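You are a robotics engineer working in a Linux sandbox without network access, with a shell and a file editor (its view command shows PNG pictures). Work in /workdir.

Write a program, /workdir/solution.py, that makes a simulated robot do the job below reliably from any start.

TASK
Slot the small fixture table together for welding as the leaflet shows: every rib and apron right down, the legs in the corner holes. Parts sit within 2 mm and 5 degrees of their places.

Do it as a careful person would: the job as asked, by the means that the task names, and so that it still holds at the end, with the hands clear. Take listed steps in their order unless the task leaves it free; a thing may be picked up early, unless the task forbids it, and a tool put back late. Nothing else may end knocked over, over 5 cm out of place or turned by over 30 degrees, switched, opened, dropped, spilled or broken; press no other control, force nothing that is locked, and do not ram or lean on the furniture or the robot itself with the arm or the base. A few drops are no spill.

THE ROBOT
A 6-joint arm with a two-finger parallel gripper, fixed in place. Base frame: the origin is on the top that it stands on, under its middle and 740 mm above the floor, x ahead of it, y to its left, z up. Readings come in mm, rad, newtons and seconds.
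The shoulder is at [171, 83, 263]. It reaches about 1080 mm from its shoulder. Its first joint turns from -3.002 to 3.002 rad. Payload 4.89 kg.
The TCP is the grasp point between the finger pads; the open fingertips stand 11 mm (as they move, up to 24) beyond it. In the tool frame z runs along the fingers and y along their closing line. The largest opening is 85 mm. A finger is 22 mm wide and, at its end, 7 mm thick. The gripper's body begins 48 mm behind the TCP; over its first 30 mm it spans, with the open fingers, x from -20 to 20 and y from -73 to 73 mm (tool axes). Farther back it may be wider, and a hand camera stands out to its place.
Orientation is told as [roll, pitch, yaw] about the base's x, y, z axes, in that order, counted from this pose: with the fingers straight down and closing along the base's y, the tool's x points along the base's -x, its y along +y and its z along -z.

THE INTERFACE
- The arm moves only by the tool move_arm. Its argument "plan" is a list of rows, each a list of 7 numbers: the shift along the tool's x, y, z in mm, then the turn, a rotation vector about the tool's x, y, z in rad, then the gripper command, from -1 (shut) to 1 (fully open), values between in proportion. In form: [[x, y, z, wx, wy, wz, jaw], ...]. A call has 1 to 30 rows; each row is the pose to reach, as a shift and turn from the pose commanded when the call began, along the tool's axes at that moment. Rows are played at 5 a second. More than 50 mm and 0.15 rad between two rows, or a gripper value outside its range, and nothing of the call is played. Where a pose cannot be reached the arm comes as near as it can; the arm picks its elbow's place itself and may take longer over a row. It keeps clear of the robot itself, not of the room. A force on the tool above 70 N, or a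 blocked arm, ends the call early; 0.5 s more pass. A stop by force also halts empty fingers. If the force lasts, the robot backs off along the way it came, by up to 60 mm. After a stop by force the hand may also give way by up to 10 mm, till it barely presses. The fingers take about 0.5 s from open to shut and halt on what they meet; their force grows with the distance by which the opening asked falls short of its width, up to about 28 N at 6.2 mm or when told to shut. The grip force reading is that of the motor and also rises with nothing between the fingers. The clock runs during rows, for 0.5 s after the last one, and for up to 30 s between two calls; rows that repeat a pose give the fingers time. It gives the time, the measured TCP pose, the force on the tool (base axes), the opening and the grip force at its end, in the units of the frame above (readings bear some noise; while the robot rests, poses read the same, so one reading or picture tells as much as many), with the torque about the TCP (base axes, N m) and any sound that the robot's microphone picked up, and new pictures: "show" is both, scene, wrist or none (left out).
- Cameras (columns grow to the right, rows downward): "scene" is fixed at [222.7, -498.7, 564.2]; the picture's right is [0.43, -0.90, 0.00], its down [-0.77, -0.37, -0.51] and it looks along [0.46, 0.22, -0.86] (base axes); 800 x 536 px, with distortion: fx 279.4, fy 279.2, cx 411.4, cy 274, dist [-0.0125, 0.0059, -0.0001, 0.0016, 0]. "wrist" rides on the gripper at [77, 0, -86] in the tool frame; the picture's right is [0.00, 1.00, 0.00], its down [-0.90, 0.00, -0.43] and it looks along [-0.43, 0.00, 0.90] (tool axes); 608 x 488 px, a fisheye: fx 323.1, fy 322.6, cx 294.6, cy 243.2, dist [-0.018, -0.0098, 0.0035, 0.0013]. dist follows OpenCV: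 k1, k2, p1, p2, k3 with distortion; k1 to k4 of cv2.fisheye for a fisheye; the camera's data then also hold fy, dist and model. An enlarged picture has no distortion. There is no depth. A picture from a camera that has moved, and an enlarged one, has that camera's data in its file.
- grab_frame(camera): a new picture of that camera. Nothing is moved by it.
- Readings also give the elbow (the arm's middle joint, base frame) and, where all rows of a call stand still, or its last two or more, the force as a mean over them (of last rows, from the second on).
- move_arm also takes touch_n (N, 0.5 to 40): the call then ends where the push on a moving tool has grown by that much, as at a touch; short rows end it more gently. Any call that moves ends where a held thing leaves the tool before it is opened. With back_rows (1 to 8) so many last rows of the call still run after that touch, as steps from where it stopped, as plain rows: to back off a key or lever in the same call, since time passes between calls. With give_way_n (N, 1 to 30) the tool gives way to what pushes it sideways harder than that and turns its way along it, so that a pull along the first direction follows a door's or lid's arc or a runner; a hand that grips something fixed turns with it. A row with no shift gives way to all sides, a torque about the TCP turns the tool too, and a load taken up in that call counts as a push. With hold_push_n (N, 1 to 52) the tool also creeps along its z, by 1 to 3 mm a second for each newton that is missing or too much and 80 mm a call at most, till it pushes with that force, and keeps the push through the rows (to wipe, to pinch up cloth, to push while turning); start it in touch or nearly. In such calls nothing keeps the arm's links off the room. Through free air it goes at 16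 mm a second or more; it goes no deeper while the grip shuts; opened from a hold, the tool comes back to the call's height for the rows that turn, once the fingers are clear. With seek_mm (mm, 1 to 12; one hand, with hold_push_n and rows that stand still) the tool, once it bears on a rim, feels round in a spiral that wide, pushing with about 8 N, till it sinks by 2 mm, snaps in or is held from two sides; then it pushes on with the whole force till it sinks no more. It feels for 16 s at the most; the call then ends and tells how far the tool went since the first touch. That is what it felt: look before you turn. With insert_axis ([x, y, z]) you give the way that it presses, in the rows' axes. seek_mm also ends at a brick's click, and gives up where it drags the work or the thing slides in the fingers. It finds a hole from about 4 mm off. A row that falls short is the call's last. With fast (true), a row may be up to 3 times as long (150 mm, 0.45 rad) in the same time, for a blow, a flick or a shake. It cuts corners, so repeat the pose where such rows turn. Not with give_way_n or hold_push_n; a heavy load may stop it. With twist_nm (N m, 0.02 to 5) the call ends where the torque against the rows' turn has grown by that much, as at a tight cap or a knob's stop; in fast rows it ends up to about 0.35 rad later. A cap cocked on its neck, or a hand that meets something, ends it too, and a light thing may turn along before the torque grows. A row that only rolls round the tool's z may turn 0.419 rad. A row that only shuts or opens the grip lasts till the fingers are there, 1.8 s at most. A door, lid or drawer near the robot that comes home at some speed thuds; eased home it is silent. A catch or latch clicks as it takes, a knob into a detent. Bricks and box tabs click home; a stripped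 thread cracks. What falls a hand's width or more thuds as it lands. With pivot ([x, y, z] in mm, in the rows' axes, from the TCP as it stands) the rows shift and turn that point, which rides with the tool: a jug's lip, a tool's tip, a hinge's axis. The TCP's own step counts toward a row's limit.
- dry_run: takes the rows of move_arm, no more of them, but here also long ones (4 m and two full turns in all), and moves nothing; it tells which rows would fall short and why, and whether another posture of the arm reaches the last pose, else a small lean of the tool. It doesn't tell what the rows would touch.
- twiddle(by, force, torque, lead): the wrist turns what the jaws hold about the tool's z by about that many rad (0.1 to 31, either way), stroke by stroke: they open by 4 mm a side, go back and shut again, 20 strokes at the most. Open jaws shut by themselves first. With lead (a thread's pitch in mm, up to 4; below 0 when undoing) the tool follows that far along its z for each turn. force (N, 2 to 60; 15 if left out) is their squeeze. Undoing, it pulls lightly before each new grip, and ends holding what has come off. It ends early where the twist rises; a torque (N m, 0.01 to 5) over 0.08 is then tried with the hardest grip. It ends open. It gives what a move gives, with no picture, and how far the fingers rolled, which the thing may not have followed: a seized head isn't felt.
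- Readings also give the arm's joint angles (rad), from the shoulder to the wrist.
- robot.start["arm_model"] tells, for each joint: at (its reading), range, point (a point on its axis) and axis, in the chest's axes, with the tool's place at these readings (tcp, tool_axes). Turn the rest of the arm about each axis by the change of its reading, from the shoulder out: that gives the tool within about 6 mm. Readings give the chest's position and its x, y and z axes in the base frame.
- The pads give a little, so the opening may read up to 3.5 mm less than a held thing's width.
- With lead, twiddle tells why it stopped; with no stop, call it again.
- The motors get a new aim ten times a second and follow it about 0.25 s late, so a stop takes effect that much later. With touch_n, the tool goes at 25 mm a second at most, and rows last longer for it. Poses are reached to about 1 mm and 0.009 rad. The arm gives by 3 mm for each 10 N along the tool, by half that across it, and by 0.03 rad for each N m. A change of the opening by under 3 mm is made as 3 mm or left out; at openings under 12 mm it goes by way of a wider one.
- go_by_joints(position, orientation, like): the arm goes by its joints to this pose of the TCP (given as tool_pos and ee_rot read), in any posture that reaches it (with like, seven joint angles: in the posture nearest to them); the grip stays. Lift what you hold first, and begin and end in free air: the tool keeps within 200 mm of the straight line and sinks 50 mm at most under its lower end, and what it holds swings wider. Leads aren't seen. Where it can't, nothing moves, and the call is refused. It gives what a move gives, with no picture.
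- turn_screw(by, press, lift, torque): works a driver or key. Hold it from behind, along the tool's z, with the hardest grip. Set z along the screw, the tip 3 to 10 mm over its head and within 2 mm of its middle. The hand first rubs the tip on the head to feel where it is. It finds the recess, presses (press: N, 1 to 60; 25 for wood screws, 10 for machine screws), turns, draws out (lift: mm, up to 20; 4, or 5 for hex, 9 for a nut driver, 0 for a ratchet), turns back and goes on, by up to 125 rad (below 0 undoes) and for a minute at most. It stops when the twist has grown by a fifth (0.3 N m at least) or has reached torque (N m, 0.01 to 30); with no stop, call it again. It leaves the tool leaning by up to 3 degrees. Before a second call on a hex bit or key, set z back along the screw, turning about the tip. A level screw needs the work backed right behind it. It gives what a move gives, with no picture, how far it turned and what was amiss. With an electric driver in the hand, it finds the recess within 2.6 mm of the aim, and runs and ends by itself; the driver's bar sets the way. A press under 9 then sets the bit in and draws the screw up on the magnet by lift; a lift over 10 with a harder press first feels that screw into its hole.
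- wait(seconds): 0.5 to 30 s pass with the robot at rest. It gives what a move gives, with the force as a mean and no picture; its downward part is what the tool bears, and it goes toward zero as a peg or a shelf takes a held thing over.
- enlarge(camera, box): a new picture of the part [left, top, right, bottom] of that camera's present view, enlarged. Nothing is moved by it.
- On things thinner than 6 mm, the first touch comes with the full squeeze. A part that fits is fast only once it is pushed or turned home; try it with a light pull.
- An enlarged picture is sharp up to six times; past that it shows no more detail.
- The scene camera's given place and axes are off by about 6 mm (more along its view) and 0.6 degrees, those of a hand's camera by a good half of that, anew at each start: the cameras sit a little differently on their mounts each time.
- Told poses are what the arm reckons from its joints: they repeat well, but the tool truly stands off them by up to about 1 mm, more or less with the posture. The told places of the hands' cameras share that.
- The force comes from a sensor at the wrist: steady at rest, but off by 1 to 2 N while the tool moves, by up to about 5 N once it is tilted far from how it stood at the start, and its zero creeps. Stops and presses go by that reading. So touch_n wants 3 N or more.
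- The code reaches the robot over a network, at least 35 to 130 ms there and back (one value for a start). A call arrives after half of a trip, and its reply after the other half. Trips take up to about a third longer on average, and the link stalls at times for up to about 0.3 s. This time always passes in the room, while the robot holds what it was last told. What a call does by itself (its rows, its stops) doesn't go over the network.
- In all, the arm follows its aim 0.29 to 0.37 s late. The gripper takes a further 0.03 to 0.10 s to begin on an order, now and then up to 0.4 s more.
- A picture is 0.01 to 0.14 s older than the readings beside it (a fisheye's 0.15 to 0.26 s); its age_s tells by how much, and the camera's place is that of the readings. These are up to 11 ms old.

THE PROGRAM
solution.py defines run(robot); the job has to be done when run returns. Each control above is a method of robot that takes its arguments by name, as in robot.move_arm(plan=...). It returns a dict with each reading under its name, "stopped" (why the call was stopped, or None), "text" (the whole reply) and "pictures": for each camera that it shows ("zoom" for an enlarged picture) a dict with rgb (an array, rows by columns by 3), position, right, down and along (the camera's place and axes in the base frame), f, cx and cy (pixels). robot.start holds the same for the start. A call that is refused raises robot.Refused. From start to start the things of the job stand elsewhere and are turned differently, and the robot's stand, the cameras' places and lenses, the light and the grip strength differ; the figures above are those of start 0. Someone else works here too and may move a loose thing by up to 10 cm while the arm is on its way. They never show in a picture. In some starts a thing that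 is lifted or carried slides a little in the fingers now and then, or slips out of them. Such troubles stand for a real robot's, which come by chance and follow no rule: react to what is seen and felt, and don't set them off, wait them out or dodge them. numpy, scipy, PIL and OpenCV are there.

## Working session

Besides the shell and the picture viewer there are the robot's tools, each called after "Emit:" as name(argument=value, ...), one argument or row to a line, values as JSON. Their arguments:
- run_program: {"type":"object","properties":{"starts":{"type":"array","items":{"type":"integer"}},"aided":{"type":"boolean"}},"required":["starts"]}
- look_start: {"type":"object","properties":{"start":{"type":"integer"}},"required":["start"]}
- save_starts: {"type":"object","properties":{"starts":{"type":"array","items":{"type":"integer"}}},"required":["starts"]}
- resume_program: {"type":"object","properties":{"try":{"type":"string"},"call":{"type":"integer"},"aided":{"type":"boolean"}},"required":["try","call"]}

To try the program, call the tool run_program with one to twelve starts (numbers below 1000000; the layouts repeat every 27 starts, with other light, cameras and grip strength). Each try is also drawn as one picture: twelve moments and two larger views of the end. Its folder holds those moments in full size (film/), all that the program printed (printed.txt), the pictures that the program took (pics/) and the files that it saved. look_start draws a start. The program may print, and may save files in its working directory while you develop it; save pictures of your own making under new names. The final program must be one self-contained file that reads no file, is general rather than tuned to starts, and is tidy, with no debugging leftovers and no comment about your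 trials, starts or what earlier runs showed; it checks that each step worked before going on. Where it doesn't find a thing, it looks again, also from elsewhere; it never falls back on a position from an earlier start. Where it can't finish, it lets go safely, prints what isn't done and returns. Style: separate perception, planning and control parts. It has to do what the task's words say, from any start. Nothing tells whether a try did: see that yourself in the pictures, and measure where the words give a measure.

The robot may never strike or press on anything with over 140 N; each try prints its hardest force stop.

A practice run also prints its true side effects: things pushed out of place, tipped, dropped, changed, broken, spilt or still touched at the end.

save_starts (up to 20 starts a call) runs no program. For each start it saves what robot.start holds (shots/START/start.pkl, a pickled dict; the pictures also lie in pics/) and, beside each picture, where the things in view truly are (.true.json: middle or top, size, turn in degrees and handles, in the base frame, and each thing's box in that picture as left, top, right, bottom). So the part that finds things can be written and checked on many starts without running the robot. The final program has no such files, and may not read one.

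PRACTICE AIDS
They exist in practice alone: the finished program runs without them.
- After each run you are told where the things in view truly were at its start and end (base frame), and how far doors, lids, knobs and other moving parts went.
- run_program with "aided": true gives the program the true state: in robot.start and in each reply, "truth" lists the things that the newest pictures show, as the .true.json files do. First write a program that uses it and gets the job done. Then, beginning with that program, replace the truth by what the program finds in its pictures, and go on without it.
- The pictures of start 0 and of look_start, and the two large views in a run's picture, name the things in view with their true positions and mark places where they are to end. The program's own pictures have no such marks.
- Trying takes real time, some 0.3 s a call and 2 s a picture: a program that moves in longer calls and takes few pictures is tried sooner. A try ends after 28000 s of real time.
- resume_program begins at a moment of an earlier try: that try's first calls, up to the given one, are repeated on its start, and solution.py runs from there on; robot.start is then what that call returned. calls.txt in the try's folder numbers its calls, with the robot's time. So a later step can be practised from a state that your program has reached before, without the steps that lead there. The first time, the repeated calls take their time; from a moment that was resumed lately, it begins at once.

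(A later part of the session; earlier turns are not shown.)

Emit:
run_program(
  starts=[113,118,119,121,122,123,124,125],
  aided=true,
)

```text
start 113: the program ran to its end; ended at 1193 s after 502 calls; force stops 0; side effects: none; picture: runs/021_start113/film.png
truly, at the start (base frame, mm): long rib middle [354.0, -760.0, 27.0], turned 90.0 degrees; long apron middle [318.0, -760.0, 27.0], turned 90.0 degrees; long apron middle [282.0, -760.0, 27.0], turned 90.0 degrees; long rib middle [246.0, -760.0, 27.0], turned 90.0 degrees; cross rib middle [330.0, -232.0, 27.0], turned -180.0 degrees; end apron middle [330.0, -196.0, 27.0], turned -180.0 degrees; cross rib middle [330.0, -160.0, 27.0], turned -180.0 degrees; cross rib middle [330.0, -124.0, 27.0], turned -180.0 degrees; end apron middle [330.0, -88.0, 27.0], turned -180.0 degrees; table leg middle [501.0, -846.0, 12.0], turned 91.0 degrees; table leg middle [503.0, -772.0, 41.0], turned -93.0 degrees; table leg middle [494.0, -629.0, 41.0], turned 2.0 degrees; table leg middle [468.0, -497.0, 41.0], turned 28.0 degrees; fixture table leaflet middle [9.0, -523.0, 133.0], turned 85.0 degrees
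truly, at the end (base frame, mm): long rib middle [355.0, -450.0, 23.0], turned 90.0 degrees; long apron middle [405.0, -450.0, 23.0], turned 90.0 degrees; long apron middle [255.0, -450.0, 23.0], turned 90.0 degrees; long rib middle [305.0, -450.0, 23.0], turned 90.0 degrees; cross rib middle [330.0, -400.0, 23.0], turned 180.0 degrees; end apron middle [330.0, -350.0, 23.0], turned 180.0 degrees; cross rib middle [330.0, -500.0, 23.0], turned 0.0 degrees; cross rib middle [330.0, -450.0, 23.0], turned 0.0 degrees; end apron middle [330.0, -550.0, 23.0], turned 0.0 degrees; table leg middle [280.0, -375.0, 41.0], turned 29.0 degrees; table leg middle [280.0, -525.0, 41.0], turned -110.0 degrees; table leg middle [380.0, -525.0, 41.0], turned -16.0 degrees; table leg middle [380.0, -375.0, 41.0], turned 20.0 degrees; fixture table leaflet middle [9.0, -523.0, 133.0], turned 85.0 degrees
Setback: the held thing slipped in or out of the fingers.
Setback: the held thing slipped in or out of the fingers.
Setback: the held thing slipped in or out of the fingers.
Setback: the held thing slipped in or out of the fingers.
The table is slotted together.

start 118: the program ran to its end; ended at 5420 s after 2098 calls; force stops 0; side effects: table leg on the floor; picture: runs/021_start118/film.png
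truly, at the start (base frame, mm): long rib middle [354.0, -810.0, 27.0], turned 90.0 degrees; long apron middle [318.0, -810.0, 27.0], turned 90.0 degrees; long apron middle [282.0, -810.0, 27.0], turned 90.0 degrees; long rib middle [246.0, -810.0, 27.0], turned 90.0 degrees; cross rib middle [330.0, -282.0, 27.0], turned -180.0 degrees; end apron middle [330.0, -246.0, 27.0], turned -180.0 degrees; cross rib middle [330.0, -210.0, 27.0], turned -180.0 degrees; cross rib middle [330.0, -174.0, 27.0], turned -180.0 degrees; end apron middle [330.0, -138.0, 27.0], turned -180.0 degrees; table leg middle [440.0, -885.0, 46.0], turned 90.0 degrees; table leg middle [501.0, -846.0, 41.0], turned 117.0 degrees; table leg middle [492.0, -599.0, 41.0], turned 100.0 degrees; table leg middle [485.0, -524.0, 41.0], turned 112.0 degrees; fixture table leaflet middle [86.0, -587.0, 133.0], turned 99.0 degrees
truly, at the end (base frame, mm): long rib middle [355.0, -500.0, 23.0], turned 90.0 degrees; long apron middle [405.0, -500.0, 23.0], turned 90.0 degrees; long apron middle [255.0, -500.0, 23.0], turned 90.0 degrees; long rib middle [305.0, -500.0, 23.0], turned 90.0 degrees; cross rib middle [330.0, -450.0, 23.0], turned 180.0 degrees; end apron middle [330.0, -400.0, 23.0], turned 180.0 degrees; cross rib middle [330.0, -550.0, 23.0], turned 180.0 degrees; cross rib middle [330.0, -500.0, 23.0], turned 0.0 degrees; end apron middle [330.0, -600.0, 23.0], turned 0.0 degrees; table leg middle [280.0, -575.0, 41.0], turned 86.0 degrees; table leg middle [380.0, -425.0, 41.0], turned 145.0 degrees; table leg middle [380.0, -575.0, 41.0], turned 93.0 degrees; table leg middle [1020.0, -501.0, -727.0], turned 105.0 degrees; fixture table leaflet middle [86.0, -587.0, 133.0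], turned 99.0 degrees
Setback: the held thing slipped in or out of the fingers.
Setback: the held thing slipped in or out of the fingers.
Setback: the held thing slipped in or out of the fingers.
Setback: no leg was found.
Setback: no leg was found.
Setback: no leg was found.
Setback: no leg was found.
Setback: a cross rib is not down in its place.
Setback: no leg was found.
Setback: no leg was found.
Setback: no leg was found.
Not done: leg at (75, 50).

start 119: the program ran to its end; ended at 1030 s after 414 calls; force stops 0; side effects: none; picture: runs/021_start119/film.png
truly, at the start (base frame, mm): long rib middle [354.0, -710.0, 27.0], turned 90.0 degrees; long apron middle [318.0, -710.0, 27.0], turned 90.0 degrees; long apron middle [282.0, -710.0, 27.0], turned 90.0 degrees; long rib middle [246.0, -710.0, 27.0], turned 90.0 degrees; cross rib middle [330.0, -182.0, 27.0], turned -180.0 degrees; end apron middle [330.0, -146.0, 27.0], turned -180.0 degrees; cross rib middle [330.0, -110.0, 27.0], turned -180.0 degrees; cross rib middle [330.0, -74.0, 27.0], turned -180.0 degrees; end apron middle [330.0, -38.0, 27.0], turned -180.0 degrees; table leg middle [449.0, -867.0, 41.0], turned 145.0 degrees; table leg middle [389.0, -673.0, 41.0], turned 12.0 degrees; table leg middle [529.0, -654.0, 41.0], turned -59.0 degrees; table leg middle [432.0, -568.0, 41.0], turned 92.0 degrees; fixture table leaflet middle [46.0, -479.0, 133.0], turned 90.0 degrees
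truly, at the end (base frame, mm): long rib middle [355.0, -400.0, 23.0], turned 90.0 degrees; long apron middle [405.0, -400.0, 23.0], turned 90.0 degrees; long apron middle [255.0, -400.0, 23.0], turned 90.0 degrees; long rib middle [305.0, -400.0, 23.0], turned 90.0 degrees; cross rib middle [330.0, -350.0, 23.0], turned 0.0 degrees; end apron middle [330.0, -300.0, 23.0], turned 0.0 degrees; cross rib middle [330.0, -450.0, 23.0], turned 0.0 degrees; cross rib middle [330.0, -400.0, 23.0], turned 0.0 degrees; end apron middle [330.0, -500.0, 23.0], turned 180.0 degrees; table leg middle [380.0, -475.0, 41.0], turned 152.0 degrees; table leg middle [380.0, -325.0, 41.0], turned 27.0 degrees; table leg middle [280.0, -325.0, 41.0], turned -57.0 degrees; table leg middle [280.0, -475.0, 41.0], turned 40.0 degrees; fixture table leaflet middle [46.0, -479.0, 133.0], turned 90.0 degrees
Setback: the held thing slipped in or out of the fingers.
Setback: the held thing slipped in or out of the fingers.
Setback: the held thing slipped in or out of the fingers.
The table is slotted together.

start 121: the program ran to its end; ended at 1797 s after 675 calls; force stops 0; side effects: none; picture: runs/021_start121/film.png
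truly, at the start (base frame, mm): long rib middle [354.0, -810.0, 27.0], turned 90.0 degrees; long apron middle [318.0, -810.0, 27.0], turned 90.0 degrees; long apron middle [282.0, -810.0, 27.0], turned 90.0 degrees; long rib middle [246.0, -810.0, 27.0], turned 90.0 degrees; cross rib middle [330.0, -282.0, 27.0], turned -180.0 degrees; end apron middle [330.0, -246.0, 27.0], turned -180.0 degrees; cross rib middle [330.0, -210.0, 27.0], turned -180.0 degrees; cross rib middle [330.0, -174.0, 27.0], turned -180.0 degrees; end apron middle [330.0, -138.0, 27.0], turned -180.0 degrees; table leg middle [499.0, -902.0, 41.0], turned -30.0 degrees; table leg middle [521.0, -760.0, 41.0], turned 168.0 degrees; table leg middle [472.0, -805.0, 41.0], turned -79.0 degrees; table leg middle [384.0, -660.0, 41.0], turned -81.0 degrees
truly, at the end (base frame, mm): long rib middle [355.0, -500.0, 23.0], turned 90.0 degrees; long apron middle [405.0, -500.0, 23.0], turned 90.0 degrees; long apron middle [255.0, -500.0, 23.0], turned 90.0 degrees; long rib middle [305.0, -500.0, 23.0], turned 90.0 degrees; cross rib middle [330.0, -550.0, 23.0], turned -180.0 degrees; end apron middle [330.0, -600.0, 23.0], turned -180.0 degrees; cross rib middle [330.0, -500.0, 23.0], turned -180.0 degrees; cross rib middle [330.0, -450.0, 23.0], turned -180.0 degrees; end apron middle [330.0, -400.0, 23.0], turned -180.0 degrees; table leg middle [380.0, -575.0, 41.0], turned -52.0 degrees; table leg middle [280.0, -575.0, 41.0], turned 145.0 degrees; table leg middle [280.0, -425.0, 41.0], turned -90.0 degrees; table leg middle [380.0, -425.0, 41.0], turned -74.0 degrees; fixture table leaflet middle [97.0, -438.0, 133.0], turned 81.0 degrees
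Setback: the held thing slipped in or out of the fingers.
Setback: a finger met something on the way to a grasp.
Setback: a finger met something on the way to a grasp.
Setback: a finger met something on the way to a grasp.
Setback: the held thing slipped in or out of the fingers.
Setback: the held thing slipped in or out of the fingers.
The table is slotted together.

start 122: the program ran to its end; ended at 4366 s after 1847 calls; force stops 0; side effects: table leg on the floor; table leg on the floor; picture: runs/021_start122/film.png
truly, at the start (base frame, mm): long rib middle [354.0, -810.0, 27.0], turned 90.0 degrees; long apron middle [318.0, -810.0, 27.0], turned 90.0 degrees; long apron middle [282.0, -810.0, 27.0], turned 90.0 degrees; long rib middle [246.0, -810.0, 27.0], turned 90.0 degrees; cross rib middle [330.0, -282.0, 27.0], turned -180.0 degrees; end apron middle [330.0, -246.0, 27.0], turned -180.0 degrees; cross rib middle [330.0, -210.0, 27.0], turned -180.0 degrees; cross rib middle [330.0, -174.0, 27.0], turned -180.0 degrees; end apron middle [330.0, -138.0, 27.0], turned -180.0 degrees; table leg middle [389.0, -943.0, 41.0], turned -15.0 degrees; table leg middle [398.0, -883.0, 41.0], turned -124.0 degrees; table leg middle [387.0, -751.0, 41.0], turned 112.0 degrees; table leg middle [506.0, -594.0, 41.0], turned 176.0 degrees; fixture table leaflet middle [13.0, -444.0, 133.0], turned 104.0 degrees
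truly, at the end (base frame, mm): long rib middle [355.0, -500.0, 23.0], turned 90.0 degrees; long apron middle [405.0, -500.0, 23.0], turned 90.0 degrees; long apron middle [255.0, -500.0, 23.0], turned 90.0 degrees; long rib middle [305.0, -500.0, 23.0], turned 90.0 degrees; cross rib middle [330.0, -450.0, 23.0], turned 180.0 degrees; end apron middle [330.0, -400.0, 23.0], turned 180.0 degrees; cross rib middle [330.0, -550.0, 23.0], turned 180.0 degrees; cross rib middle [330.0, -500.0, 23.0], turned 0.0 degrees; end apron middle [330.0, -600.0, 23.0], turned 0.0 degrees; table leg middle [380.0, -575.0, 41.0], turned -16.0 degrees; table leg middle [991.0, -558.0, -727.0], turned 23.0 degrees; table leg middle [280.0, -575.0, 41.0], turned -174.0 degrees; table leg middle [1014.0, -825.0, -727.0], turned 59.0 degrees; fixture table leaflet middle [13.0, -444.0, 133.0], turned 104.0 degrees
Setback: the held thing slipped in or out of the fingers.
Setback: the held thing slipped in or out of the fingers.
Setback: the held thing slipped in or out of the fingers.
Setback: no leg was found.
Setback: no leg was found.
Setback: no leg was found.
Setback: no leg was found.
Setback: no leg was found.
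Setback: no leg was found.
Setback: no leg was found.
Setback: no leg was found.
Not done: leg at (75, -50), leg at (75, 50).

start 123: the program ran to its end; ended at 1841 s after 761 calls; force stops 0; side effects: none; picture: runs/021_start123/film.png
truly, at the start (base frame, mm): long rib middle [304.0, -860.0, 27.0], turned 90.0 degrees; long apron middle [268.0, -860.0, 27.0], turned 90.0 degrees; long apron middle [232.0, -860.0, 27.0], turned 90.0 degrees; long rib middle [196.0, -860.0, 27.0], turned 90.0 degrees; cross rib middle [280.0, -332.0, 27.0], turned 180.0 degrees; end apron middle [280.0, -296.0, 27.0], turned 180.0 degrees; cross rib middle [280.0, -260.0, 27.0], turned 180.0 degrees; cross rib middle [280.0, -224.0, 27.0], turned 180.0 degrees; end apron middle [280.0, -188.0, 27.0], turned 180.0 degrees; table leg middle [452.0, -941.0, 12.0], turned -90.0 degrees; table leg middle [456.0, -876.0, 12.0], turned -90.0 degrees; table leg middle [464.0, -751.0, 41.0], turned -105.0 degrees; table leg middle [381.0, -742.0, 41.0], turned 125.0 degrees; fixture table leaflet middle [-55.0, -571.0, 133.0], turned 88.0 degrees
truly, at the end (base frame, mm): long rib middle [305.0, -550.0, 23.0], turned 90.0 degrees; long apron middle [355.0, -550.0, 23.0], turned 90.0 degrees; long apron middle [205.0, -550.0, 23.0], turned 90.0 degrees; long rib middle [255.0, -550.0, 23.0], turned 90.0 degrees; cross rib middle [280.0, -500.0, 23.0], turned 0.0 degrees; end apron middle [280.0, -450.0, 23.0], turned -180.0 degrees; cross rib middle [280.0, -600.0, 23.0], turned -180.0 degrees; cross rib middle [280.0, -550.0, 23.0], turned 0.0 degrees; end apron middle [280.0, -650.0, 23.0], turned 0.0 degrees; table leg middle [452.0, -941.0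, 12.0], turned -90.0 degrees; table leg middle [330.0, -475.0, 41.0], turned -67.0 degrees; table leg middle [230.0, -625.0, 41.0], turned -125.0 degrees; table leg middle [330.0, -625.0, 41.0], turned 125.0 degrees
Setback: the held thing slipped in or out of the fingers.
Setback: the held thing slipped in or out of the fingers.
Setback: the held thing slipped in or out of the fingers.
Setback: the held thing slipped in or out of the fingers.
Setback: a leg cannot be grasped where it is.
Setback: a leg cannot be grasped where it is.
Setback: a leg cannot be grasped where it is.
Setback: a leg cannot be grasped where it is.
Setback: a leg cannot be grasped where it is.
Setback: a leg cannot be grasped where it is.
Setback: a leg cannot be grasped where it is.
Setback: a leg cannot be grasped where it is.
Not done: leg at (75, 50).

start 124: the program ran to its end; ended at 1377 s after 559 calls; force stops 0; side effects: none; picture: runs/021_start124/film.png
truly, at the start (base frame, mm): long rib middle [354.0, -710.0, 27.0], turned 90.0 degrees; long apron middle [318.0, -710.0, 27.0], turned 90.0 degrees; long apron middle [282.0, -710.0, 27.0], turned 90.0 degrees; long rib middle [246.0, -710.0, 27.0], turned 90.0 degrees; cross rib middle [330.0, -182.0, 27.0], turned -180.0 degrees; end apron middle [330.0, -146.0, 27.0], turned -180.0 degrees; cross rib middle [330.0, -110.0, 27.0], turned -180.0 degrees; cross rib middle [330.0, -74.0, 27.0], turned -180.0 degrees; end apron middle [330.0, -38.0, 27.0], turned -180.0 degrees; table leg middle [413.0, -872.0, 41.0], turned -170.0 degrees; table leg middle [440.0, -735.0, 46.0], turned 90.0 degrees; table leg middle [508.0, -684.0, 41.0], turned -158.0 degrees; table leg middle [475.0, -510.0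, 41.0], turned 47.0 degrees; fixture table leaflet middle [82.0, -501.0, 133.0], turned 96.0 degrees
truly, at the end (base frame, mm): long rib middle [355.0, -400.0, 23.0], turned 90.0 degrees; long apron middle [405.0, -400.0, 23.0], turned 90.0 degrees; long apron middle [255.0, -400.0, 23.0], turned 90.0 degrees; long rib middle [305.0, -400.0, 23.0], turned 90.0 degrees; cross rib middle [330.0, -350.0, 23.0], turned -180.0 degrees; end apron middle [330.0, -300.0, 23.0], turned 0.0 degrees; cross rib middle [330.0, -450.0, 23.0], turned 0.0 degrees; cross rib middle [330.0, -400.0, 23.0], turned 0.0 degrees; end apron middle [330.0, -500.0, 23.0], turned -180.0 degrees; table leg middle [380.0, -475.0, 41.0], turned -170.0 degrees; table leg middle [280.0, -325.0, 41.0], turned 97.0 degrees; table leg middle [280.0, -475.0, 41.0], turned 173.0 degrees; table leg middle [380.0, -325.0, 41.0], turned -43.0 degrees; fixture table leaflet middle [82.0, -501.0, 133.0], turned 96.0 degrees
Setback: the held thing slipped in or out of the fingers.
Setback: the held thing slipped in or out of the fingers.
Setback: the held thing slipped in or out of the fingers.
The table is slotted together.

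start 125: the program ran to its end; ended at 4899 s after 1878 calls; force stops 0; side effects: none; picture: runs/021_start125/film.png
truly, at the start (base frame, mm): long rib middle [354.0, -710.0, 27.0], turned 90.0 degrees; long apron middle [318.0, -710.0, 27.0], turned 90.0 degrees; long apron middle [282.0, -710.0, 27.0], turned 90.0 degrees; long rib middle [246.0, -710.0, 27.0], turned 90.0 degrees; cross rib middle [330.0, -182.0, 27.0], turned -180.0 degrees; end apron middle [330.0, -146.0, 27.0], turned -180.0 degrees; cross rib middle [330.0, -110.0, 27.0], turned -180.0 degrees; cross rib middle [330.0, -74.0, 27.0], turned -180.0 degrees; end apron middle [330.0, -38.0, 27.0], turned -180.0 degrees; table leg middle [461.0, -846.0, 41.0], turned 110.0 degrees; table leg middle [505.0, -778.0, 41.0], turned -116.0 degrees; table leg middle [480.0, -575.0, 41.0], turned -176.0 degrees; table leg middle [384.0, -622.0, 41.0], turned -179.0 degrees
truly, at the end (base frame, mm): long rib middle [355.0, -400.0, 23.0], turned 90.0 degrees; long apron middle [405.0, -400.0, 23.0], turned 90.0 degrees; long apron middle [255.0, -400.0, 23.0], turned 90.0 degrees; long rib middle [305.0, -400.0, 23.0], turned 90.0 degrees; cross rib middle [330.0, -350.0, 23.0], turned 180.0 degrees; end apron middle [330.0, -300.0, 23.0], turned 0.0 degrees; cross rib middle [330.0, -450.0, 23.0], turned 0.0 degrees; cross rib middle [330.0, -400.0, 23.0], turned 0.0 degrees; end apron middle [330.0, -500.0, 23.0], turned 180.0 degrees; table leg middle [380.0, -325.0, 41.0], turned 85.0 degrees; table leg middle [280.0, -475.0, 41.0], turned -16.0 degrees; table leg middle [302.0, -749.0, 15.0], turned -85.0 degrees; table leg middle [380.0, -475.0, 41.0], turned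 -172.0 degrees; fixture table leaflet middle [4.0, -473.0, 133.0], turned 94.0 degrees
Setback: the held thing slipped in or out of the fingers.
Setback: the held thing slipped in or out of the fingers.
Setback: the held thing slipped in or out of the fingers.
Setback: the held thing slipped in or out of the fingers.
Setback: a leg is not down in its hole.
Setback: a leg is not down in its hole.
Setback: a leg cannot be grasped where it is.
Setback: a leg cannot be grasped where it is.
Setback: a cross rib is not down in its place.
Setback: no part that is wanted lies where it can be grasped.
Setback: no part that is wanted lies where it can be grasped.
Setback: no part that is wanted lies where it can be grasped.
Setback: no part that is wanted lies where it can be grasped.
Setback: no part that is wanted lies where it can be grasped.
Not done: cross rib at (50, 0), leg at (75, 50).
```

```bash
cd /workdir && ls && wc -l src/*.py && ls runs 2>/dev/null | tail -20
```

```text
__pycache__
dev
pics
runs
shots
solution.py
src
start0
trace.txt
   203 src/10_head.py
   168 src/20_view.py
   111 src/30_plate.py
   178 src/40_part.py
    90 src/45_stray.py
   263 src/50_leg.py
   223 src/55_bench.py
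   204 src/60_reach.py
   292 src/65_grasp.py
   130 src/70_arm.py
   285 src/75_scout.py
   388 src/80_job.py
  2535 total
019_start110
019_start111
020_start109
020_start112
020_start113
020_start114
020_start115
020_start116
020_start117
020_start118
020_start119
020_start120
021_start113
021_start118
021_start119
021_start121
021_start122
021_start123
021_start124
021_start125
```

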